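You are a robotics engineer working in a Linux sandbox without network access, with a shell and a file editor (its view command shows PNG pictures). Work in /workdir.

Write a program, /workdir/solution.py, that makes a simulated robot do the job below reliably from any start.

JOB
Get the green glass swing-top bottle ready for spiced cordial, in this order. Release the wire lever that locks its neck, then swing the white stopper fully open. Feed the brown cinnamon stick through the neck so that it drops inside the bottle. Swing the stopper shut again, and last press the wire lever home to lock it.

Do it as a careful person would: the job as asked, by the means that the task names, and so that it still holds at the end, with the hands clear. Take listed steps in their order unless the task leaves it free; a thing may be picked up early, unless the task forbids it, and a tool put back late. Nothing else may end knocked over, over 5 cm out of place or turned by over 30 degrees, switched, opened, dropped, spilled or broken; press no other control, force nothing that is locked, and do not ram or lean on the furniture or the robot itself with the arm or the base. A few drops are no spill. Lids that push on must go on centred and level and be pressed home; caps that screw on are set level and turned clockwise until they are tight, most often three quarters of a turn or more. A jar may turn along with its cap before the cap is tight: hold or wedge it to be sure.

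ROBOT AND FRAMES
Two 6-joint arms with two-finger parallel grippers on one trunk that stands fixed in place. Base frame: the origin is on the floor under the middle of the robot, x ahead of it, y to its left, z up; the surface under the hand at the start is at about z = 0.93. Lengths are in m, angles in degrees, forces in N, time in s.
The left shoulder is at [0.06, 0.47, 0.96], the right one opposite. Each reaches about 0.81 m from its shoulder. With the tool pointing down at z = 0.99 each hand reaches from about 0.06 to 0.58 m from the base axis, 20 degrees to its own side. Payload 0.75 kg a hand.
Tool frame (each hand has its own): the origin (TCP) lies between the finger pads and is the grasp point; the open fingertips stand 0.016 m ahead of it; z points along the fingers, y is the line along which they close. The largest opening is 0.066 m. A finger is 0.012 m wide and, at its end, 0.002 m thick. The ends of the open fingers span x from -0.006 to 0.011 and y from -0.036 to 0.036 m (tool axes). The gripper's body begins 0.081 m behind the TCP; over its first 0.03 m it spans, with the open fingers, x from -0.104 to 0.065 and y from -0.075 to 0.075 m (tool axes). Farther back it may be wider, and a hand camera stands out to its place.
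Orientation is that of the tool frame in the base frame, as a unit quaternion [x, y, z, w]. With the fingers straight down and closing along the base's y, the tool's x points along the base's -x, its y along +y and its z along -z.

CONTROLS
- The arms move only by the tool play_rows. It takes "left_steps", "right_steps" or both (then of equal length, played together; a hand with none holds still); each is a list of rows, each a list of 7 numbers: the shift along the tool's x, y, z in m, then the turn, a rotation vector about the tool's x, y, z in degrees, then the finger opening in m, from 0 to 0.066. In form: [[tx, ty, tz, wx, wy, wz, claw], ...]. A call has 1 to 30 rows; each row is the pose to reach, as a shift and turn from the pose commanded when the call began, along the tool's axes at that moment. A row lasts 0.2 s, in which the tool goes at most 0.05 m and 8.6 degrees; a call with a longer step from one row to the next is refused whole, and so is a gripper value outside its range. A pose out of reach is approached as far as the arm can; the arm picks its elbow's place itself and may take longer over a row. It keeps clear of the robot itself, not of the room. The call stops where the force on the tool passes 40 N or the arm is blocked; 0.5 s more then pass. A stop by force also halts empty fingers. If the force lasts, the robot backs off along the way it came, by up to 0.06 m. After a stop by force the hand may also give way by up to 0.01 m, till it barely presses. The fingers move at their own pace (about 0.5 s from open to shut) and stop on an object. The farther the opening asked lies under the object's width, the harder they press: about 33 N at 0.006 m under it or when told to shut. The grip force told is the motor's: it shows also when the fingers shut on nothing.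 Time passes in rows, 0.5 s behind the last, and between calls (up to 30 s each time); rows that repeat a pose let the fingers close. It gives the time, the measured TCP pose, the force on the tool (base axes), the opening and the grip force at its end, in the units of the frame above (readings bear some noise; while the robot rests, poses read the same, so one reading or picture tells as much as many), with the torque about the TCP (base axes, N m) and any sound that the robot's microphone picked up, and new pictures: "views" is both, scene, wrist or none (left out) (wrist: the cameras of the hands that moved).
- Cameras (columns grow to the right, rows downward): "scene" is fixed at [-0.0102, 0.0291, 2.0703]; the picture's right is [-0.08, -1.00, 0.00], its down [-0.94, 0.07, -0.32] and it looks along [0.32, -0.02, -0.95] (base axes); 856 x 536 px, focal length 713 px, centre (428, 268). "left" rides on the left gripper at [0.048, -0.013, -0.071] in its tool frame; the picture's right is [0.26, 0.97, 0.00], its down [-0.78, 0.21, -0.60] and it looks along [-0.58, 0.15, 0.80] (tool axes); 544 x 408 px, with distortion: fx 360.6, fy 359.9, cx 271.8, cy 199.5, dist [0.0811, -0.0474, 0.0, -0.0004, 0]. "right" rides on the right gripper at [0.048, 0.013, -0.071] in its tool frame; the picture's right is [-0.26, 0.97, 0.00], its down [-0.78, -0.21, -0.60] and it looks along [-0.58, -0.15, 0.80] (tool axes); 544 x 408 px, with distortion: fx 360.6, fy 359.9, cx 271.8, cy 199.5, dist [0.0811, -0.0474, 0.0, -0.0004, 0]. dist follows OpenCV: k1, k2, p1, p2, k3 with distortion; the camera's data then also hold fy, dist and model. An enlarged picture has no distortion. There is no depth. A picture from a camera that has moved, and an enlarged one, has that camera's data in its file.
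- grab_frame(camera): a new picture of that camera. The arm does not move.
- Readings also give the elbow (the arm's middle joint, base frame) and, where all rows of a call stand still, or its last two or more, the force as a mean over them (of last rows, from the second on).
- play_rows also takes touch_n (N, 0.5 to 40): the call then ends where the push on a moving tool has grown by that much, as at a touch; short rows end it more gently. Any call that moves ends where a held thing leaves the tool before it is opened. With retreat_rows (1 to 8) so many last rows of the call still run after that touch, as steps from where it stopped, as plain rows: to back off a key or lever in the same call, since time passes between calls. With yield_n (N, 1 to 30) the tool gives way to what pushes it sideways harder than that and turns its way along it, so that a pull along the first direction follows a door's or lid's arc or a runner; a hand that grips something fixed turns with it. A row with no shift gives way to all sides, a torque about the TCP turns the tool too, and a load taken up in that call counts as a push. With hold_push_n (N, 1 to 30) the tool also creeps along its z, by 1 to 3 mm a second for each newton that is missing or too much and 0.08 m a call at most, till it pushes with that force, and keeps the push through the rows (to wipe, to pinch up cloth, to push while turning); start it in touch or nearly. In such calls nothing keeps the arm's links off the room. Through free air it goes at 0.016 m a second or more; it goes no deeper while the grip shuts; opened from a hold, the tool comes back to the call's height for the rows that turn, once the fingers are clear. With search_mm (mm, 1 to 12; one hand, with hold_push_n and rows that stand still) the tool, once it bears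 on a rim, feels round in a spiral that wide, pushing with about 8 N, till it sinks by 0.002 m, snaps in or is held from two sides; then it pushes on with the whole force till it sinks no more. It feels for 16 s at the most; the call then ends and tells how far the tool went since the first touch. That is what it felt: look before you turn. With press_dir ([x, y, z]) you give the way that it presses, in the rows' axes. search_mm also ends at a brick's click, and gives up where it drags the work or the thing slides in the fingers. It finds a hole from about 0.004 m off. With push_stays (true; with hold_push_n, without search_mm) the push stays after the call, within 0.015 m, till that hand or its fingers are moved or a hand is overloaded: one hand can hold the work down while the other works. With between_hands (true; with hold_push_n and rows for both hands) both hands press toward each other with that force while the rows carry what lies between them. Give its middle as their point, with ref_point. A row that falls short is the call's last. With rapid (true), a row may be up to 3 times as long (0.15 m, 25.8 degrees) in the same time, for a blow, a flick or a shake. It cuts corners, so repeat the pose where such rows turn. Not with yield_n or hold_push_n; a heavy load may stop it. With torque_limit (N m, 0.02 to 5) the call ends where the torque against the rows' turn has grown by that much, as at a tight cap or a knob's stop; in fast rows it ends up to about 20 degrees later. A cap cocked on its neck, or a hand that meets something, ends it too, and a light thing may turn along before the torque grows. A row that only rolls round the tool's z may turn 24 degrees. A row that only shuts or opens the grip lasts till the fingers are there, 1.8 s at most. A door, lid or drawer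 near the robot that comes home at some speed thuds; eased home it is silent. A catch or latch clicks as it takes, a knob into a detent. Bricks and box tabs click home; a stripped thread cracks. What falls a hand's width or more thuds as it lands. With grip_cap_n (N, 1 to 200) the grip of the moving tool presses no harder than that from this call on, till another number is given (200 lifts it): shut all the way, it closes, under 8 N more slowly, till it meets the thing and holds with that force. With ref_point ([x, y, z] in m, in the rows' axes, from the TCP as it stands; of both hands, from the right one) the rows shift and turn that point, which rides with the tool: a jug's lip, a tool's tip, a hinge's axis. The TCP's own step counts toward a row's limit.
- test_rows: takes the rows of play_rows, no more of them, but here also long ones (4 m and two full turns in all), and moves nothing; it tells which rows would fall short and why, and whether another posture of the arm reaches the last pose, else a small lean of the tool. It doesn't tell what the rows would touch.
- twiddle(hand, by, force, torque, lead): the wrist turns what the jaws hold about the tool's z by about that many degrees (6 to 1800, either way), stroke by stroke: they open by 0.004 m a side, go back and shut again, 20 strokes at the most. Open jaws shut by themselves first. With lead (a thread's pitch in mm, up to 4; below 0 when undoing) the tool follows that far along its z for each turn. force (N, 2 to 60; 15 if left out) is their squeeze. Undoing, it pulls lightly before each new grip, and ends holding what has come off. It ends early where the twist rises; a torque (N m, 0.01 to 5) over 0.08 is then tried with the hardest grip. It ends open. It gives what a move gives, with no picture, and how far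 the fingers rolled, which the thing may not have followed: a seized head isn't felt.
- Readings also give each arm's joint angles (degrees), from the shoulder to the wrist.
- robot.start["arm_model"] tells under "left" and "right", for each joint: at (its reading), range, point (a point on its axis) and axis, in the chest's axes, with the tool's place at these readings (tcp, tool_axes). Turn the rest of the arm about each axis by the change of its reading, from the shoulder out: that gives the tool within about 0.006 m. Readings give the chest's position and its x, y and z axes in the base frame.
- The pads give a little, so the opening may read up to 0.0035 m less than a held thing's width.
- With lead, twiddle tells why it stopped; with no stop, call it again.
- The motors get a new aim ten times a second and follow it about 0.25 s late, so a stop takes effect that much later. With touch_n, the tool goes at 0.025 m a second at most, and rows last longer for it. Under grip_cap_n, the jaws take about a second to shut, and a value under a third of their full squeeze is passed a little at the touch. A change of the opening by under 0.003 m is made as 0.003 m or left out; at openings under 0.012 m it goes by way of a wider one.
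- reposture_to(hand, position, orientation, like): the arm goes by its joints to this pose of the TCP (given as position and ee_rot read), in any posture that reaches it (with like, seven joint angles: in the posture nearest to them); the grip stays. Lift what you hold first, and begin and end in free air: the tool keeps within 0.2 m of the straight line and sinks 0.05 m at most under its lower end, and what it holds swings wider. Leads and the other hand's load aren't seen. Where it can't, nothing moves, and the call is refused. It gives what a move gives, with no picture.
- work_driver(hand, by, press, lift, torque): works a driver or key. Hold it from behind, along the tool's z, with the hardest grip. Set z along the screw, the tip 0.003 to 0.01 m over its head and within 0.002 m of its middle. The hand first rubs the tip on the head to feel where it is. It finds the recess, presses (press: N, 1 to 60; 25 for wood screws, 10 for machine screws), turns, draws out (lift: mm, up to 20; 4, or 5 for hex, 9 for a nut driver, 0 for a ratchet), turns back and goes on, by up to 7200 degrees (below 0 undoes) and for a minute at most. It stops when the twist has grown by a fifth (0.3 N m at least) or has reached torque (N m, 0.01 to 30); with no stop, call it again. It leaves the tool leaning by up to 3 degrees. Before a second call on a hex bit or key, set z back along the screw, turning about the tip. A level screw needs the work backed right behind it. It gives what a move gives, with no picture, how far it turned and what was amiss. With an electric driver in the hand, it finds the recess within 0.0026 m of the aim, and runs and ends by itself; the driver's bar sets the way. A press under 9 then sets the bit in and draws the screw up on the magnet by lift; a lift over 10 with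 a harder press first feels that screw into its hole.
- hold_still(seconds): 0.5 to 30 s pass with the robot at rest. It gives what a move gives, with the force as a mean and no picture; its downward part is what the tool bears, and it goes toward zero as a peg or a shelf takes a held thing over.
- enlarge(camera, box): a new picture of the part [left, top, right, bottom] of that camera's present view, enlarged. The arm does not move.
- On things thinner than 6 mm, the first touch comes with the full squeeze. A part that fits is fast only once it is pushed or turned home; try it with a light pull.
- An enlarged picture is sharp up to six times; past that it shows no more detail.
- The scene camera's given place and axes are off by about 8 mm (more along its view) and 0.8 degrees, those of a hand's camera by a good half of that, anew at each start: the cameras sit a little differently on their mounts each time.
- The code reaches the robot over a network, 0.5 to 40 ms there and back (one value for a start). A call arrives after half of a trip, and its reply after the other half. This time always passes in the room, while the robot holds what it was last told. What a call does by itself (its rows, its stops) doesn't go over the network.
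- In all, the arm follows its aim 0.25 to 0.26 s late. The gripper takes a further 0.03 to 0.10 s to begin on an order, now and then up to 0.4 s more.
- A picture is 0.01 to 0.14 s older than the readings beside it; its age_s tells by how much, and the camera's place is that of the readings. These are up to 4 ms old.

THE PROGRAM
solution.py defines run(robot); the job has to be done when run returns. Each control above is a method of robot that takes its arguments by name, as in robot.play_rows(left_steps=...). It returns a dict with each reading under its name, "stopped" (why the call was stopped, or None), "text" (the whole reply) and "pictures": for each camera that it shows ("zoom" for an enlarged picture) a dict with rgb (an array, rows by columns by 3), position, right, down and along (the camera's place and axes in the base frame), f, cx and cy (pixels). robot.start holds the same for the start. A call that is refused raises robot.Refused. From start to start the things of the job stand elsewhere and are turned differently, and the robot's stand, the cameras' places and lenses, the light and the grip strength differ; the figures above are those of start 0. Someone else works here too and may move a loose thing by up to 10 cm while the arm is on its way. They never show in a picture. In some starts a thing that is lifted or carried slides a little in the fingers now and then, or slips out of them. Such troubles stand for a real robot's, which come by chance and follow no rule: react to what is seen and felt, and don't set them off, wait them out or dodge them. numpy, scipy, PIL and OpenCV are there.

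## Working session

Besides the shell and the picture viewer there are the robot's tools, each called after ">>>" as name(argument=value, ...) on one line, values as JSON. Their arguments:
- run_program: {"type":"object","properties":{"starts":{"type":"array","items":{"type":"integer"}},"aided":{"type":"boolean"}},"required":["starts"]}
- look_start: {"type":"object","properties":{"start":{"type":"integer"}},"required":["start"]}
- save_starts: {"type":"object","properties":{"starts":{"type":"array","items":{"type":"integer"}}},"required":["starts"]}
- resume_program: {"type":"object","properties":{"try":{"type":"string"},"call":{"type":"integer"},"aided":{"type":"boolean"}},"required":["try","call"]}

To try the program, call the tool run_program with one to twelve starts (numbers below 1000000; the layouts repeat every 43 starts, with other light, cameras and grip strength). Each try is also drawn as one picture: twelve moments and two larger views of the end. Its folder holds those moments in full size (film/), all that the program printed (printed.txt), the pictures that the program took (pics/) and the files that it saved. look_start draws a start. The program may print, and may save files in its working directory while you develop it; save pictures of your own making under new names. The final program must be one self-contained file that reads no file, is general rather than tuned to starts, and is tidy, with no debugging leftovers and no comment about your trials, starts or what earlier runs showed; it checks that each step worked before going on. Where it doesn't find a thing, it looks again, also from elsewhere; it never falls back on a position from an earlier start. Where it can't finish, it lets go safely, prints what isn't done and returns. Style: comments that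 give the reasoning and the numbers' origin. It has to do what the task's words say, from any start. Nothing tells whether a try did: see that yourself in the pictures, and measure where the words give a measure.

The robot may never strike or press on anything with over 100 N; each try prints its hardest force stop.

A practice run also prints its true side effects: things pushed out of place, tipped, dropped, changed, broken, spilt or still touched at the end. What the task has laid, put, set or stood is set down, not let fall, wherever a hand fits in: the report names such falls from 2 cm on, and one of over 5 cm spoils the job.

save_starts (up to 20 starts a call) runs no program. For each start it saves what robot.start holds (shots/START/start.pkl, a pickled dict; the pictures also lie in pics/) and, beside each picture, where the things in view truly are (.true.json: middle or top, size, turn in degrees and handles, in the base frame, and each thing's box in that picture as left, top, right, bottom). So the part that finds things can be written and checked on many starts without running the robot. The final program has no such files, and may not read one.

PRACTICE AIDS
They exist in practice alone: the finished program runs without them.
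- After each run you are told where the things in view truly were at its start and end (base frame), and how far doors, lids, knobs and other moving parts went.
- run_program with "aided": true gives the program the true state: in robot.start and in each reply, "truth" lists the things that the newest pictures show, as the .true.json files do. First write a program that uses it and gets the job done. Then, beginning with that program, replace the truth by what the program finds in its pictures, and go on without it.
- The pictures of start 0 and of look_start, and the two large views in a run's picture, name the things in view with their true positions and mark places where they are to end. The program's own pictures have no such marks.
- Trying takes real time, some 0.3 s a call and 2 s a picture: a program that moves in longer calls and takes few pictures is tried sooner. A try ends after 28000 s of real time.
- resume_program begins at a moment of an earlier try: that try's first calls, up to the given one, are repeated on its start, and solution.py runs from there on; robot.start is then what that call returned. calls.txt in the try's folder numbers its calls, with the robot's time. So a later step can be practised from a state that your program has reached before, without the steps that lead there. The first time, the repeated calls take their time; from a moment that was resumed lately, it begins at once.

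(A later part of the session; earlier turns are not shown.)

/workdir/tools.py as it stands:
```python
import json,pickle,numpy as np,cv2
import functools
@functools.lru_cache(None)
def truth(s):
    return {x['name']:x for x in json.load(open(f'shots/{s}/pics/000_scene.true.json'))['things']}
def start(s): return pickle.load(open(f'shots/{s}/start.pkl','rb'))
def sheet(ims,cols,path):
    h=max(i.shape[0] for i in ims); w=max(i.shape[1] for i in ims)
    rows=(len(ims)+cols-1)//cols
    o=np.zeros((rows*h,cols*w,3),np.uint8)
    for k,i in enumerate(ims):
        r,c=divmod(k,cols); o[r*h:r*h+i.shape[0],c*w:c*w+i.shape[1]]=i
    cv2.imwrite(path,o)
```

```bash
cd /workdir && cat >> dbg.py <<'E'
def pics(run,names,cols=4,scale=0.7):
    ims=[]
    for n in names:
        x=glob.glob(f'runs/{run}/pics/{n:03d}_*.png')[0];im=cv2.resize(cv2.imread(x),(int(544*scale),int(408*scale)),interpolation=cv2.INTER_AREA);cv2.putText(im,x.split('/')[-1][:-4],(4,16),0,0.55,(0,255,255),2);ims.append(im)
    sheet(ims,cols,'tmp/a.png')
E
python - <<'E'
from dbg import *
pics('032_start1006',[220,240,264,267,271,274,275,288,384,401,427,431,434,435,577,580,581,721,724,725],5,0.62)
E
```

```text
(no output)
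```

View /workdir/tmp/a.png

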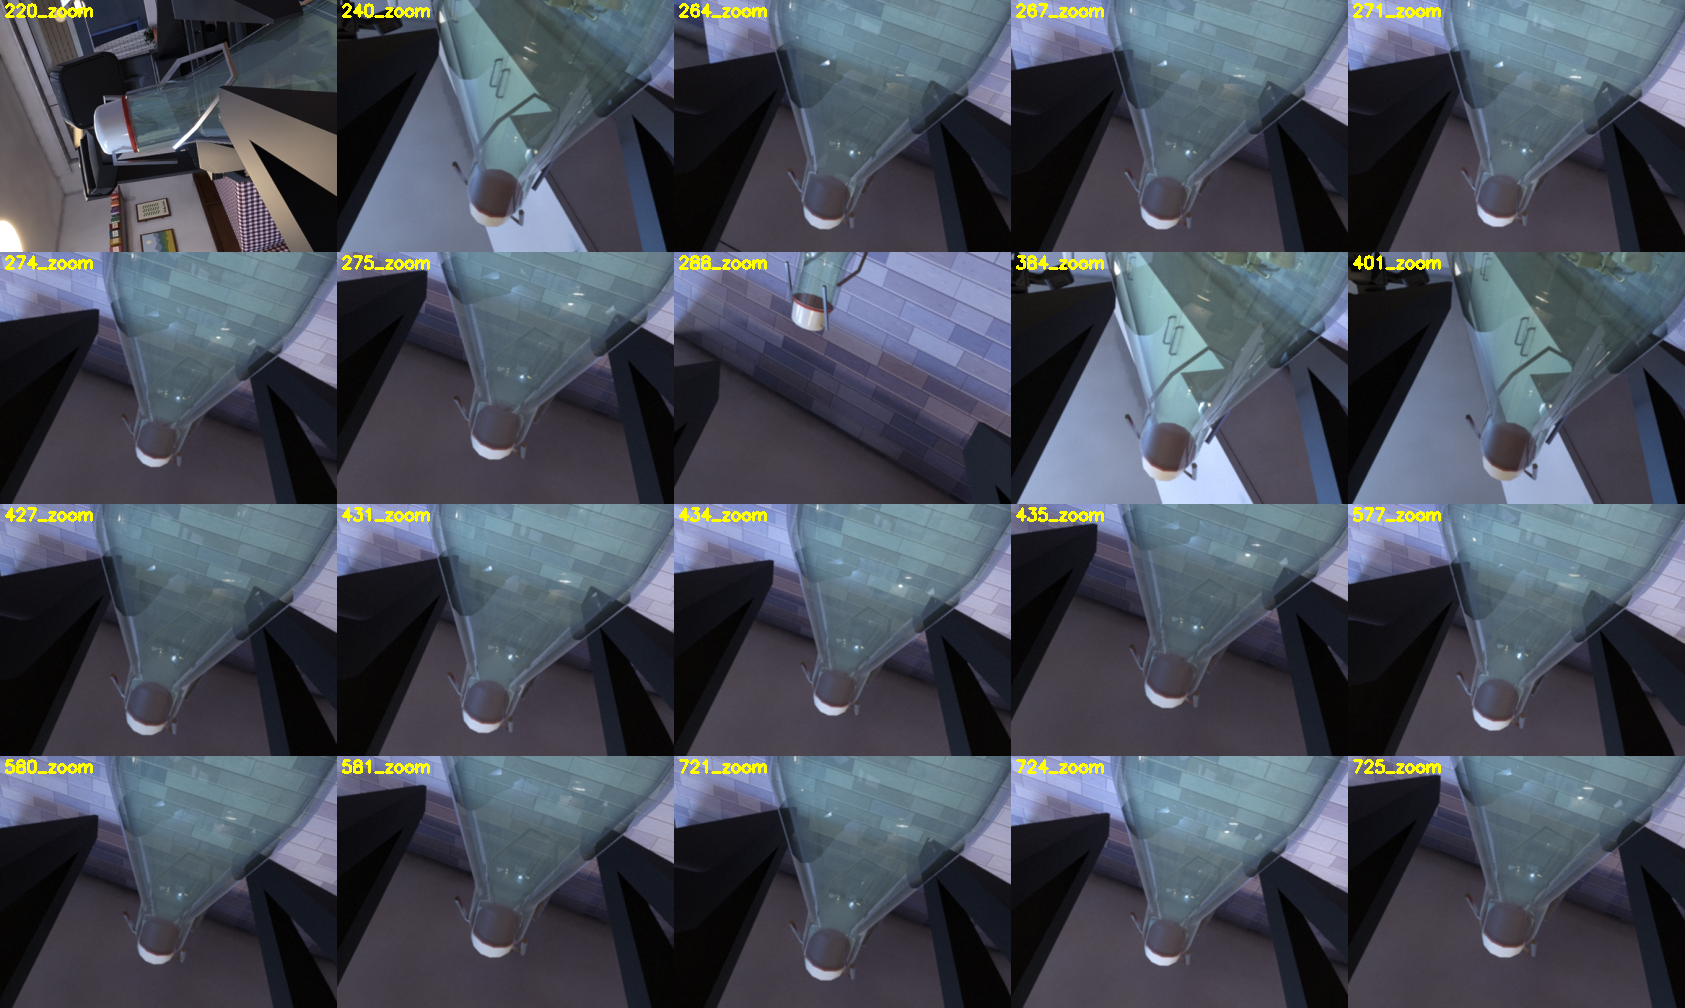

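```bash
cd /workdir; cmp solution.py core.py && echo same; wc -l src/*.py; cat src/6_job.py
```

```text
same
  239 src/1_base.py
  304 src/2_bottle.py
   68 src/3_search.py
  281 src/4_arm.py
  252 src/5_poses.py
  666 src/6_job.py
 1810 total
# ---------------------------------------------------------------- the job

# The lying stick fits with 0.55 to 0.8, wood grain with up to 0.5; half hidden in the fingers it fits less well.
STICK_FIT, HELD_FIT = 0.5, 0.4
# Enough to clear the counter in spite of the arm's errors, and too little to topple if it slips.
LIFT = 18 * MM
# The carried bottle's base may trail the jaws by this much, which is a lean of 9 degrees.
MOST_TRAIL = 22 * MM
# The jaws' full squeeze carries the bottle; about a third of it does for the cap and the brittle stick.
FULL_GRIP, LIGHT_GRIP = 200, 14
STICK_GAP = 5 * MM, 13 * MM
# The stick is let go once it is this far into the mouth.
FED_DEPTH = 8 * MM
# Guesses for a stopper that may be anywhere in its swing; a fit finds it from 13 degrees off.
STOPPER_SWING = np.linspace(0, STOPPER_OPEN, 6)
# The lever's angle is seen to about 4 degrees.
LEVER_AJAR = 7.0
ATTEMPTS = 6


def bottle_fit(reach):
    """The score needed of a bottle sought within reach (m): the wider the search, the better its chance fits.

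    These go from 0.2 to 0.3. True ones are 0.4 to 0.7, or down to 0.26 from between the jaws."""
    return np.interp(reach, (0.012, 0.1), (0.24, 0.35))


class Job:
    def __init__(self, robot):
        self.robot = robot
        self.left, self.right = Hand(robot, "left"), Hand(robot, "right")
        self.scene = View(robot.start["pictures"]["scene"])
        self.edge = counter_edge(self.scene)
        self.bottle = self.stick = None     # as last seen by any camera
        self.stood = None                   # the hand that first took hold of the bottle, and where it saw it
        self.discord = np.zeros(3)          # from where the left hand sees it to where the right does: up to 4 cm
        self.ease = 0.0                     # how much less than planned it is turned, for the right arm's reach
        self.holder = None                  # the hand whose jaws are shut on the bottle
        self.lifted = None                  # while the bottle is off the counter: the holder as it was before
        self.held = None                    # the stick in the right tool's axes, while it is held
        self.picked = None                  # the right arm's joint angles as it took the stick

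    # ------------------------------------------------------------ finding things

    def scene_overview(self):
        """A picture of the counter, and a way to enlarge parts of it."""
        return (View(self.robot.grab_frame(camera="scene")["pictures"]["scene"]),
                lambda point, half: View(enlarge(self.robot, "scene", self.scene, point, half)))

    def overviews(self, bend):
        """The scene camera's overview; then, as the wall cupboard may hide things from it, those of the free hands.

        They look out from their home postures, which pass above the bottle, with the wrist at that bend."""
        yield self.scene_overview()
        for hand in (self.right, self.left):
            if hand is not self.holder:
                self.withdraw(hand)
                for waist in (45, 15):
                    hand.glide(np.r_[waist, hand.home[1:5], bend, hand.home[6]])
                    yield hand.view_of(hand.grab()), hand.look
                hand.glide(hand.home)

    def find_bottle(self):
        last = self.bottle or Bottle(BEST_PLACE, np.eye(3))
        unlocked = last.lever > LEVER_AJAR
        # Open, the bottle shows no white cap; then, or if no white spot is it, the counter is searched patch by patch.
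        patches = sorted((np.array([x, y, MOUTH_Z]) for x in (0.38, 0.52, 0.66) for y in (-0.12, 0.02, 0.16)),
                         key=lambda place: flat_distance(place, last.origin))
        for view, zoom in self.overviews(80):
            spots = bottle_candidates(view) if last.stopper < 30 else []
            searches = [(spot, last.stopper, [0.025]) for spot in spots]
            searches += [(patch, last.stopper, [0.1, 0.025]) for patch in patches]
            if self.bottle:
                # Most likely it stands where it stood, though an unlocked stopper may have been nudged.
                stoppers = [last.stopper, *STOPPER_SWING] if unlocked else [last.stopper]
                searches = [(last.origin, stopper, [0.05, 0.025]) for stopper in stoppers] + searches
            for place, stopper, reaches in searches:
                if not view.shows(view.project(place[None]))[0]:
                    continue
                for reach in reaches:
                    guess, swings = Bottle(place, last.axes, (last.lever, stopper)), (1.0, 10.0 if unlocked else 1.0)
                    bottle = fit_bottle(zoom(place, 0.035 + reach), guess, reach, 1.5, swings, any_facing=True)
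                    place = bottle.origin
                if bottle.score > bottle_fit(0.1) and abs(place[2] - MOUTH_Z) < 0.045:
                    angles = last.lever, np.clip(bottle.stopper, 0, STOPPER_OPEN * unlocked)
                    self.bottle = Bottle(np.r_[place[:2], MOUTH_Z], turn(UP, bottle.facing), angles)
                    return
        raise Trouble("the bottle was not found")

    def stick_in(self, view, zoom):
        """The stick lying on the counter in this picture, or None."""
        for guess in stick_candidates(view):
            close = zoom(guess.origin, 0.06)
            stick = fit_stick(close, guess, 0.012)
            in_bottle = self.bottle and flat_distance(stick.origin, self.bottle.origin) < 0.03
            if stick.score > STICK_FIT and stick.stands_out(close) and not in_bottle:
                return Stick(close.on_plane(stick.origin, guess.origin, UP), turn(UP, stick.facing))
        return None

    def find_stick(self):
        self.stick = next(filter(None, (self.stick_in(*overview) for overview in self.overviews(105))), None)
        if self.stick is None:
            raise Trouble("the cinnamon stick was not found")

    def sight(self, hand, reach=0.012, doubt=None, any_facing=False):
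        """Fit the bottle anew in this hand's camera; doubt names a hinge that may be anywhere in its swing.

        The bottle is upright, so its seeming lean shows how the hand droops."""
        origin, axes, (lever, stopper) = hand.bottle.origin, hand.bottle.axes, self.bottle.angles
        angles, swings = {None: ([(lever, stopper)], (1.0, 1.0)),
                          "lever": ([(a, stopper) for a in (0, 20, 40, LEVER_OPEN)], (8.0, 1.0)),
                          "stopper": ([(lever, a) for a in STOPPER_SWING], (3.0, 10.0))}[doubt]
        # If it is not there, a second look goes twice as wide.
        for reach in (reach, 2 * reach):
            view = hand.look(origin - axes[:, 2] * 18 * MM, 0.05 + 0.5 * reach)
            if self.held and hand is self.right:
                view.hide(hand.point(self.held.at(np.sign(Stick.corners) * STICK_HALF)))
            # Only a first look, after the arm has changed its posture, finds it much more out of true than the last.
            lean = 4.0 if reach > 0.035 else 2.0
            fits = [fit_bottle(view, Bottle(origin, axes, a), reach, lean, swings, any_facing) for a in angles]
            bottle = best_fit(fits, hand.bottle)
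            if bottle.score > bottle_fit(reach) and np.linalg.norm(bottle.origin - origin) < reach + 0.012:
                break
        else:
            raise Trouble("the bottle was not seen where it should be")
        fix = onto(bottle.axes[:, 2], UP)
        hand.droop, bottle = fix @ hand.droop, bottle.moved(spin=fix, about=hand.p)
        bottle.angles = np.clip(bottle.angles if doubt else self.bottle.angles, 0, (LEVER_OPEN, STOPPER_OPEN))
        self.bottle = hand.bottle = bottle
        return bottle

    def sight_stick(self, guess, reach):
        """Fit the lying stick in the right hand's camera; if it is not there, twice as wide but more strictly."""
        for wide in (1, 2):
            view = self.right.look(guess.origin, 0.045 + wide * reach)
            stick = fit_stick(view, guess, wide * reach)
            if stick.score > STICK_FIT and (wide == 1 or stick.stands_out(view)):
                return stick
        raise Trouble("the stick was not seen where it should be")

    def sight_carried(self):
        """Fit the bottle in the shut jaws, where it can slide down and swing; gives how far its base is aside.

        Where it is not seen, the jaws' gap still tells how far it has slid."""
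        hand, before = self.holder, self.lifted
        pinch, was, slid = hand.point(HOLD_POINT), before.point(HOLD_POINT), (before.gap - hand.gap) / TAPER
        guess = before.bottle.moved(pinch - was - UP * slid, hand.axes @ before.axes.T, was)
        view = hand.look(guess.origin - UP * 18 * MM, 0.06)
        swings = [guess] + [guess.moved(spin=turn(level(azimuth), 10), about=pinch) for azimuth in range(0, 360, 60)]
        bottle = best_fit([fit_bottle(view, swing, 0.012, 2.5, (1.0, 1.0)) for swing in swings], guess)
        seen = bottle.score > bottle_fit(0.03)
        hand.bottle = bottle if seen else guess
        return (bottle.base - pinch) * [1, 1, 0] if seen else np.zeros(3)

    def in_hand(self):
        """The held stick where the right hand reckons it to be."""
        if not STICK_GAP[0] < self.right.gap < STICK_GAP[1]:
            raise Trouble("the stick is not in the fingers")
        return HeldStick(self.right.point(self.held.origin), self.right.axes @ self.held.axes)

    def sight_held(self):
        """See with the hand's camera whether the stick has swung about the pinch or slid along itself."""
        hand, guess = self.right, self.in_hand()
        view, pinch, across = hand.look(guess.origin, 0.06), hand.point(PINCH), hand.axes[:, 1]
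        swings = [guess.moved(spin=turn(across, swing), about=pinch) for swing in range(-48, 49, 12)]
        stick = best_fit([fit_stick(view, swing, 0.02) for swing in swings], guess)
        if stick.score < STICK_FIT:
            raise Trouble("the stick was not seen in the fingers")
        # From here a swing is seen to some 5 degrees only, and a small one is more likely none.
        if stick.axes[:, 0] @ guess.axes[:, 0] < np.cos(np.radians(10)):
            guess = guess.moved(spin=onto(guess.axes[:, 0], stick.axes[:, 0]), about=pinch)
        end = STICK_END if view.shows(view.project(stick.at([STICK_END])))[0] else -STICK_END
        slide = (view.on_plane(stick.at(end), guess.origin, guess.axes[:, 2]) - guess.at(end)) @ guess.axes[:, 0]
        self.held = HeldStick((guess.at([slide, 0, 0]) - hand.p) @ hand.axes * [1, 0, 1], hand.axes.T @ guess.axes)

    def sight_from_above(self):
        """Over the mouth, the hand's camera has lost sight of it; but the scene camera shows it and the stick.

        That one is unsure of their heights, which the hand knows. Where either is hidden, the reckoning stands."""
        hand, guess = self.right, self.in_hand()
        view = View(enlarge(self.robot, "scene", self.scene, (guess.origin + hand.bottle.origin) / 2, 0.07))
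        bottle = fit_bottle(view, hand.bottle, 0.05, 1.5, (1.0, 1.0))
        view.position = view.position + hand.bottle.origin - bottle.origin
        stick = fit_stick(view, guess, 0.015)
        error = guess.at(STICK_END) - view.on_plane(stick.at(STICK_END), guess.at(STICK_END), UP)
        # Across the fingers the hand's camera was good to 4 mm, and only a clear fit may say otherwise.
        needed = HELD_FIT if abs(error @ hand.axes[:, 1]) < 5 * MM else 0.6
        if bottle.score > bottle_fit(0.05) and stick.score > needed:
            hand.bottle = hand.bottle.moved(error)

    def stick_behind_glass(self):
        """Whether the green glass tints the stick's end: that gives 0.34 and more here, bare cinnamon under 0.1."""
        stick = self.in_hand()
        view = self.right.look(stick.origin, 0.06)
        rgb = blur(view.rgb, 2)
        green = np.log((rgb[..., 1] + 3) / (rgb[..., 0] + 3))
        end, far = (view.project(stick.at(STICK_END - np.outer(np.linspace(*span, 9), [MM, 0, 0])))
                    for span in ((1.5, 8), (45, 65)))
        end, far = (sample(green, uv)[view.shows(uv)] for uv in (end, far))
        return len(end) > 0 and len(far) > 0 and np.median(end) - np.median(far) > 0.2

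    def stick_end(self):
        """The held stick's leading end, from the middle of the mouth."""
        return self.in_hand().at(STICK_END) - self.right.bottle.origin

    # ------------------------------------------------------------ moving the bottle

    def carrier(self, place):
        """The left hand moves the bottle, unless it is nearer to the right one and a strain (0.68 m) for the left."""
        left, right = (flat_distance(place, hand.shoulder) for hand in (self.left, self.right))
        return self.right if left > max(right, 0.68) else self.left

    def come_near(self, hand=None):
        """Have a hand open before the bottle with a fresh sight of it, and the other out of its way."""
        if self.holder is not None and hand in (None, self.holder):
            hand = self.holder
            self.withdraw(self.right)
            self.let_go()
            self.sight(hand)
            return hand
        self.withdraw(self.right)
        self.let_go()
        self.withdraw(self.left)
        self.find_bottle()
        for idle in (self.right, self.left):
            self.withdraw(idle)
        hand = hand or self.carrier(self.bottle.origin)
        hand.bottle = self.bottle
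        hand.travel(hold_standoff(hand, self.bottle.origin), WRIST_UP)
        self.sight(hand, 0.05, "lever", any_facing=True)
        return hand

    def take_hold(self, hand, azimuth):
        def distance():
            return flat_distance(hand.point(HOLD_POINT), hand.bottle.origin)

        def step_to(back, toward):
            expected = hand.bottle.origin
            hand.settle(hold_pose(hand, expected, toward, back), MM + 0.03 * back, step=0.01)
            if flat_distance(self.sight(hand, 0.012 + 0.2 * back).origin, expected) > 0.01 + 0.3 * back:
                raise Trouble("the bottle has been moved")

        # In short steps with a look after each: a push of 4 cm rocks a bottle that has
        # been moved meanwhile, but it takes nearly 6 cm at this height to topple it.
        now = heading(hand.axes[:, 2])
        while distance() > 0.09:
            step_to(max(distance() - 0.035, 0.07), now)
        if abs(azimuth - now) > 8:
            # Over a wide swivel the arm's error changes by more than the jaws clear the glass.
            hand.follow([hold_pose(hand, hand.bottle.origin, toward, 0.07)
                         for toward in np.linspace(now, azimuth, int(abs(azimuth - now) / 5) + 2)], step=0.012, swing=6)
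            self.sight(hand, 0.03)
        if distance() > 0.05:
            step_to(0.038, azimuth)
        # The open jaws clear the glass by 6 mm a side; shut off-centre they would tilt the bottle.
< truncated lines 265-357 >
...nd, stand.origin)
        self.take_hold(left, left.bottle.facing + HOLD_SIDE)
        left.rest()
        self.right.bottle = left.bottle.moved(self.discord)

    # ------------------------------------------------------------ lever and stopper

    def approach(self, pose, doubt):
        """Bring the right hand to 2 cm from pose(bottle, back), looking at the bottle on the way."""
        hand = self.right
        if hand.q[5] > 0:
            hand.travel(standoff(hand, pose, 0.11), WRIST_UP)
            self.sight(hand, 0.05, doubt)
        hand.settle(standoff(hand, pose, 0.06), 3 * MM)
        self.discord = (self.sight(hand, 0.025, doubt).origin - self.left.bottle.origin) * [1, 1, 0]
        hand.settle(pose(hand.bottle, 0.022))
        self.sight(hand, 0.015)

    def release_lever(self):
        self.steady()
        hand = self.right
        self.approach(lambda bottle, back: lever_pose(hand, bottle, *LEVER_LIFT[0], back), "lever")
        bottle = hand.bottle
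        hand.settle(lever_pose(hand, bottle, *LEVER_LIFT[0]), step=0.006)
        hand.follow([lever_pose(hand, bottle, *point) for point in LEVER_LIFT[1:]], step=0.003, free=False)
        hand.follow([lever_pose(hand, bottle, *LEVER_LIFT[-2], back) for back in (0.0, 0.035)], step=0.008)
        if self.sight(hand, doubt="lever").lever < LEVER_OPEN - 5:
            raise Trouble("the lever did not come up")

    def swing_stopper(self, target):
        """Pinch the cap and roll it about its hinge, onto the stop at the angle target."""
        def room(angle):
            # Open, the cap lies close by the neck: one finger has to go in between them.
            return 0.032 if angle > 60 else 0.044

        def pose(bottle, back):
            return stopper_pose(hand, bottle, self.bottle.stopper, stopper_side(hand, bottle), back)

        self.steady()
        hand = self.right
        self.approach(pose, "stopper")
        bottle, side, way = hand.bottle, stopper_side(hand, hand.bottle), 1 if target else -1
        if abs(bottle.stopper - target) < 4:
            return
        hand.set_gap(room(bottle.stopper))
        hand.settle(pose(bottle, 0.0), step=0.006)
        hand.set_gap(0.0, grip_cap_n=LIGHT_GRIP)
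        if abs(hand.gap - 0.022) > 0.005:
            raise Trouble("the fingers did not get the stopper")
        # The last 20 degrees go slowly, to ease it onto its stop.
        slow = target + way * np.arange(-20, PAST_STOP + 1, 2)
        angles = np.r_[np.arange(bottle.stopper, slow[0], 5 * way), slow]
        angles = angles[(angles - bottle.stopper) * way > 0]
        hand.follow([stopper_pose(hand, bottle, angle, side) for angle in angles], swing=6, free=False)
        self.bottle.angles[1] = target
        hand.set_gap(room(target))
        hand.move(pose(bottle, 0.035), step=0.008)
        hand.move(standoff(hand, pose, 0.06), gap=FULL_GAP)
        if abs(self.sight(hand, 0.02, "stopper").stopper - target) > 6:
            raise Trouble("the stopper did not go all the way")
        self.bottle.angles[1] = target

    def open_stopper(self):
        self.swing_stopper(STOPPER_OPEN)

    def shut_stopper(self):
        self.swing_stopper(0.0)

    def lock_lever(self):
        self.steady()
        hand, above = self.right, LEVER_OPEN + 14
        # It comes from a little below, or the lower finger would hide the cap from the camera.
        self.approach(lambda bottle, back: press_pose(hand, bottle, above, 0.4 * max(back - 0.022, 0), back), "lever")
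        bottle = hand.bottle
        hand.settle(press_pose(hand, bottle, above), step=0.006)
        hand.sounds.clear()
        hand.follow([press_pose(hand, bottle, a) for a in np.arange(above - 4, -1, -5)], step=0.003, free=False)
        for down in np.arange(2, 16, 3) * MM:
            clicked = "click" in " ".join(hand.sounds)
            hand.move(press_pose(hand, bottle, 0, down), step=0.002, free=False)
            if clicked:
                break
        # Outward and back, not up: the finger may have slid off the bar and be below it.
        hand.shift(bottle.axes[:, 0] * 0.01 - hand.axes[:, 2] * 0.03, step=0.008)
        hand.move(press_pose(hand, bottle, 15, back=0.04))
        if self.sight(hand, doubt="lever").lever > LEVER_AJAR:
            raise Trouble("the lever did not lock")
        self.bottle.angles[0] = 0.0

    # ------------------------------------------------------------ the stick

    def reach_stick(self):
        """Find the stick and set the right hand's fingertips down at it; gives the pick that this was for."""
        hand = self.right
        self.withdraw(hand)
        self.find_stick()
        pick = best_pick(hand, stick_choices(hand, self.stick), self.left.bottle, 0.02)
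        if pick is None:
            self.steady(anew=True)
            pick = best_pick(hand, stick_choices(hand, self.stick), self.left.bottle, 0.01)
        if pick is None:
            raise Trouble("there is no room to pick up the stick")
        _, led, tilt, lean, how = pick
        stick = led if how != "rake" else self.stick
        offset, spin = led.origin - stick.origin, turn(UP, led.facing - stick.facing)
        hand.travel(pick_pose(hand, led, tilt, lean, 0.07), WRIST_DOWN)
        stick = self.sight_stick(stick, 0.04)
        hand.settle(pick_pose(hand, stick.moved(offset, spin), tilt, lean, 0.025), 2 * MM)
        stick = self.sight_stick(stick, 0.012)
        p, R = pick_pose(hand, stick.moved(offset, spin), tilt, lean)
        # Half open, a leaning hand's lower finger meets the counter hardly before the other.
        hand.settle((p + UP * 0.018, R), gap=0.026 if how == "lift" else 0.036)
        hand.land(0.045)
        # The stick lies level, so its seeming slope is a tilt of the hand that the readings miss.
        return pick._replace(tilt=tilt - rise(stick.axes[:, 0]))

    def pick_stick(self):
        """Take the stick; one that lies too far away for that is first drawn nearer over the counter."""
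        hand = self.right
        for _ in range(3):
            pick = self.reach_stick()
            if pick.how != "rake":
                hand.set_gap(0.0, grip_cap_n=LIGHT_GRIP)
            if pick.how == "lift":
                self.held, self.picked = as_picked(pick.tilt), hand.q
                hand.move(self.over_stick(), step=0.01)
                self.in_hand()
                return
            hand.rest()
            way = level(heading(hand.shoulder - hand.p)) * 0.1 - UP * 2 * MM
            way[0] = max(way[0], self.edge + EDGE_MARGIN - self.stick.origin[0])
            hand.shift(way, step=0.008)
            hand.set_gap(0.036)
            hand.shift(UP * 0.04, step=0.01)
        raise Trouble("the stick could not be drawn within reach")

    def over_stick(self):
        """Clear of the counter where the stick was picked, and drawn in a little, as the arm may be at full stretch."""
        p, R = self.right.pose_at(self.picked)
        return p + UP * 0.02 - R[:, 2] * 0.04 + unit(self.right.shoulder - p) * 0.02, R

    def lay_stick(self):
        """Take the stick back to where it lay."""
        hand = self.right
        if flat_distance(hand.p, self.bottle.origin) < 0.06:
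            hand.shift(UP * 0.03, step=0.006)
        self.back_off(hand, 0.16)
        hand.glide(hand.solve(self.over_stick(), self.picked), arch=0.04)
        p, R = hand.pose_at(self.picked)
        hand.settle((p + UP * 0.025, R), 3 * MM)
        hand.land(0.05)
        hand.rest()

    def feed_depth(self):
        """How deep the stick can go in while it is held, if it sits in the fingers well enough for that."""
        pitch = self.held.axes[2, 0]
        # The fingers, thicker farther back, stay 2 mm off the lip; more is needed if they point upward.
        depth = stick_out(self.held) - 10 * MM + 14 * MM * min(pitch, 0)
        if depth < FED_DEPTH + MM or not -0.4 < pitch < 0.6:
            raise Trouble("the stick sits badly in the fingers")
        return min(depth, FED_DEPTH + 4 * MM)

    def enter_mouth(self, pose, back):
        """Centre the stick's end over the mouth, or so far back from there, and lower it; gives whether it went in."""
        hand = self.right
        for look in range(4):
            hand.settle(pose(stick_out(self.held) + (6 if look else 12) * MM, back), step=0.004)
            if look < 2:
                self.sight_held()
            self.sight_from_above()
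            depth = self.feed_depth()
            # The bore leaves the stick 5 mm a side.
            if look and flat_distance(self.stick_end() + hand.axes[:, 2] * back, 0) < 2.5 * MM:
                break
        for _ in range(2):
            if hand.lower(self.stick_end()[2] + depth):
                break
            attempt(self.robot, lambda: self.sight(hand))
            if self.stick_end()[2] < -FED_DEPTH:
                return flat_distance(self.stick_end(), 0) < 12 * MM and self.stick_behind_glass()
        return False

    def feed_stick(self):
        if self.picked is not None:
            # A go that failed may have nudged the stopper.
            self.open_stopper()
        self.steady()
        self.pick_stick()
        hand = self.right
        side = feed_side(hand, hand.bottle, self.held) or FEED_SIDE - 10

        def pose(height, back=0.0, aside=0.0):
            return feed_pose(hand, hand.bottle, self.held, side, height, back, aside)

        # The hand turns level well away from the bottle, and all the way over the counter. On its way in it
        # keeps the mouth in the strip of its picture that neither the fingers nor the stick hide.
        ways_in = np.array([[-36, 160, 32], [-8, 80, 24], [4, 45, 14]]) * MM
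        q = hand.posture(pose(*ways_in[0]), WRIST_DOWN, FULL_REACH)
        if q is None:
            raise Trouble("the stick cannot be brought upright to the mouth")
        hand.glide(q, arch=0.04)
        for way_in, reach in zip(ways_in, (0.05, 0.02, 0.012)):
            hand.settle(pose(*way_in), 2 * MM)
            self.sight(hand, reach)
        self.sight_held()
        self.feed_depth()
        hand.follow([pose(stick_out(self.held) + 14 * MM, back) for back in (0.045, 0.0)], step=0.012)
        # Should it land on the lip, the aim is most likely off along the fingers. Much farther in lies the bail.
        for back in np.array([0, -5, 5, 0, 10]) * MM:
            if self.enter_mouth(pose, back):
                break
            hand.shift(UP * (14 * MM - self.stick_end()[2]), step=0.005)
        else:
            raise Trouble("the stick did not go into the mouth")
        self.drop_stick()

    def drop_stick(self):
        """Let go of the stick in the mouth. Its landing is not always heard, so the fingers feel that it has gone."""
        hand = self.right
        for _ in range(3):
            # Opened no wider than this, the fingers keep clear of the bail.
            hand.set_gap(0.017)
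            hand.set_gap(0.0, grip_cap_n=LIGHT_GRIP)
            if hand.gap < STICK_GAP[0]:
                break
            hand.lower(4 * MM)
        else:
            raise Trouble("the stick is stuck in the neck")
        self.held = None
        hand.shift(UP * 0.015 - hand.axes[:, 2] * 0.04, step=0.01)
        self.withdraw(hand)
        astray = self.stick_in(*self.scene_overview())
        if astray and flat_distance(astray.origin, self.bottle.origin) > 0.06:
            raise Trouble("the stick fell beside the bottle")

    # ------------------------------------------------------------ finishing and recovering

    def back_off(self, hand, distance):
        """Straight back from the bottle, if the hand is nearer to it than that."""
        short = distance - flat_distance(hand.p, self.bottle.origin) if self.bottle else 0.0
        if short > 0:
            hand.shift(UP * 0.01 - hand.axes[:, 2] * short, step=0.012)

    def withdraw(self, hand):
        """Home, out of the scene camera's way."""
        self.back_off(hand, 0.11)
        if hand.aim_gap < FULL_GAP and not (self.held and hand is self.right):
            hand.set_gap(FULL_GAP)
        hand.go_home()

    def put_back(self):
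        """Stand the bottle as it stood, with the hand that took it: the other's readings are off differently."""
        hand, stood = self.stood
        if self.bottle.lever > LEVER_AJAR:
            self.lock_lever()
        self.come_near(hand)
        # Half of the 5 cm and 30 degrees allowed; each stroke more would be another chance to slip.
        self.bring(hand, stood, stand_places(self.edge)[0], within=(0.025, 15))
        if self.sight(hand, doubt="lever").lever > LEVER_AJAR:
            raise Trouble("the lever has come open again")
        self.withdraw(hand)

    def clear_right(self):
        hand = self.right
        if self.held and STICK_GAP[0] < hand.gap < STICK_GAP[1]:
            self.lay_stick()
        self.held = None
        if hand.gap < 0.03:
            hand.set_gap(0.032)
        if hand.p[2] < COUNTER_Z + 0.05:
            hand.shift(UP * 0.02 - hand.axes[:, 2] * 0.04)
        self.withdraw(hand)

    def release_bottle(self):
        try:
            if self.lifted:
                self.set_down()
        finally:
            self.lifted = None
            self.let_go()

    def recover(self, trouble, thoroughly):
        """Get the right hand clear while the left one still steadies the bottle; then, if need be, that one too."""
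        if isinstance(trouble, TooFar) and self.holder is self.left:
            # The bottle has to be stood anew. Each degree less brings the right wrist 2 mm nearer at the lever.
            self.ease, thoroughly = min(self.ease + 4, 8), True
        if self.lifted or self.holder is self.right:
            attempt(self.robot, self.release_bottle)
        attempt(self.robot, self.clear_right)
        if thoroughly or self.holder is None:
            attempt(self.robot, self.release_bottle)
            attempt(self.robot, lambda: self.withdraw(self.left))


def attempt(robot, action):
    """Do it; gives what went wrong, or None."""
    try:
        action()
    except (Trouble, robot.Refused) as trouble:
        return trouble
    return None


def run(robot):
    job = Job(robot)
    steps = [("release the wire lever", job.release_lever), ("swing the stopper open", job.open_stopper),
             ("drop the cinnamon stick into the bottle", job.feed_stick), ("swing the stopper shut", job.shut_stopper),
             ("press the wire lever home", job.lock_lever), ("put the bottle back", job.put_back)]
    for number, (name, step) in enumerate(steps):
        for failures in range(ATTEMPTS):
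            trouble = attempt(robot, step)
            if trouble is None:
                break
            print(f"Could not {name}: {trouble}.")
            job.recover(trouble, thoroughly=failures % 2 == 1)
        else:
            print("Not done: " + "; ".join(name for name, _ in steps[number:]) + ".")
            return
    print("Done.")
```

```bash
cd /workdir; sed -n 262,360p src/6_job.py
```

```text
        if abs(hand.gap - HOLD_GAP) > 7 * MM:
            self.let_go()
            raise Trouble("the jaws did not shut on the bottle's shoulder")

    def let_go(self):
        if self.holder:
            self.holder.set_gap(FULL_GAP)
            self.holder = None

    def carry(self, hand, grip, place, spin):
        """Take the held bottle just off the counter to place, turned by spin; or as far as it stays upright.

        If it slides down, its base drags and it leans: by 10 degrees in one leg of the way; 18 would topple it."""
        start, self.lifted = hand.bottle.origin + UP * LIFT, copy.copy(hand)
        way = np.r_[(place - start)[:2], 0.0]
        leg, legs = 0, int(max(abs(spin) / 24, np.linalg.norm(way) / 0.024)) + 1
        # The shoulder joint sticks until the command leads it by some 2 degrees, so lifting takes a few goes.
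        for _ in range(legs + 8):
            slid = hand.point(HOLD_POINT)[2] + HOLD_DEPTH - hand.bottle.origin[2]
            pose = hold_pose(hand, start + way * leg / legs + UP * slid, grip + spin * leg / legs)
            hand.move(pose, step=0.012 if leg else 0.005, swing=4)
            trailing = np.linalg.norm(self.sight_carried())
            if leg == legs or trailing > MOST_TRAIL or hand.gap < LEAST_HOLD_GAP:
                return
            if start[2] - hand.bottle.origin[2] < LIFT / 3:
                leg += 1

    def set_down(self):
        hand = self.holder
        hand.land(LIFT + 0.04)
        # If it leans, the counter now holds its base while the hand goes over that.
        for _ in range(3):
            trail = self.sight_carried()
            if np.linalg.norm(trail) < MOST_TRAIL / 2:
                break
            p, R = hand.pose_at(hand.goal)
            hand.move((p + 0.8 * trail, R), step=0.005, free=False)
        hand.sag = self.lifted.sag
        hand.rest()
        hand.bottle = hand.bottle.moved(spin=onto(hand.bottle.axes[:, 2], UP), about=hand.bottle.base)
        self.lifted = None
        self.let_go()

    def stroke(self, hand, grip, place, spin):
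        """Take the bottle at the heading grip, carry it, set it down however far that went, and see where it stands."""
        self.take_hold(hand, grip)
        attempt(self.robot, lambda: self.carry(hand, grip, place, spin))
        self.set_down()
        # Should it have slipped, a finger may have caught the lever.
        self.sight(hand, 0.03, "lever")

    def bring(self, hand, goal, turning_place, within=(0.018, 7)):
        """Stand the bottle as goal stands, within that distance and angle.

        What one stroke cannot turn is turned at turning_place first."""
        for _ in range(10):
            origin, spin = hand.bottle.origin, wrap(goal.facing - hand.bottle.facing)
            if flat_distance(origin, goal.origin) < within[0] and abs(spin) < within[1]:
                return
            place = goal.origin
            here, there, midway = (hold_range(hand, p) for p in (origin, place, turning_place))
            if here is None or there is None:
                raise Trouble("the bottle is out of reach")
            if not there[0] - here[1] - 4 < spin < there[1] - here[0] + 4:
                # Go the way round that suits two strokes better, and share the turn between them.
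                least, most = midway[0] - here[1] + there[0] - midway[1], midway[1] - here[0] + there[1] - midway[0]
                spin = min(spin, spin - 360 * np.sign(spin), key=lambda s: abs(2 * s - least - most))
                spin = np.interp(spin, (least, most), (midway[0] - here[1], midway[1] - here[0]))
                place, there = turning_place, midway
            # Both ends of the stroke keep equally far, in proportion, from the ends of their ranges.
            span = (there[0] - here[1], there[1] - here[0] + 1e-6)
            self.stroke(hand, np.interp(spin, span, here[::-1]), place, np.clip(spin, *span))
        raise Trouble("the bottle did not come to stand as wanted")

    def steady(self, anew=False):
        """Have the left hand hold the bottle, stood where the right one can work on it."""
        if self.holder and not anew:
            return
        left = self.left
        if self.stick is None:
            self.find_stick()
        stand = work_stand(left, self.right, self.stick, stand_places(self.edge))
        if self.come_near() is self.right:
            self.bring(self.right, stand, stand.origin)
            self.come_near(left)
        stand = stand.moved(-self.discord, turn(UP, -self.ease))
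        self.bring(left, stand, stand.origin)
        self.take_hold(left, left.bottle.facing + HOLD_SIDE)
        left.rest()
        self.right.bottle = left.bottle.moved(self.discord)

    # ------------------------------------------------------------ lever and stopper

    def approach(self, pose, doubt):
        """Bring the right hand to 2 cm from pose(bottle, back), looking at the bottle on the way."""
        hand = self.right
        if hand.q[5] > 0:
            hand.travel(standoff(hand, pose, 0.11), WRIST_UP)
            self.sight(hand, 0.05, doubt)
```

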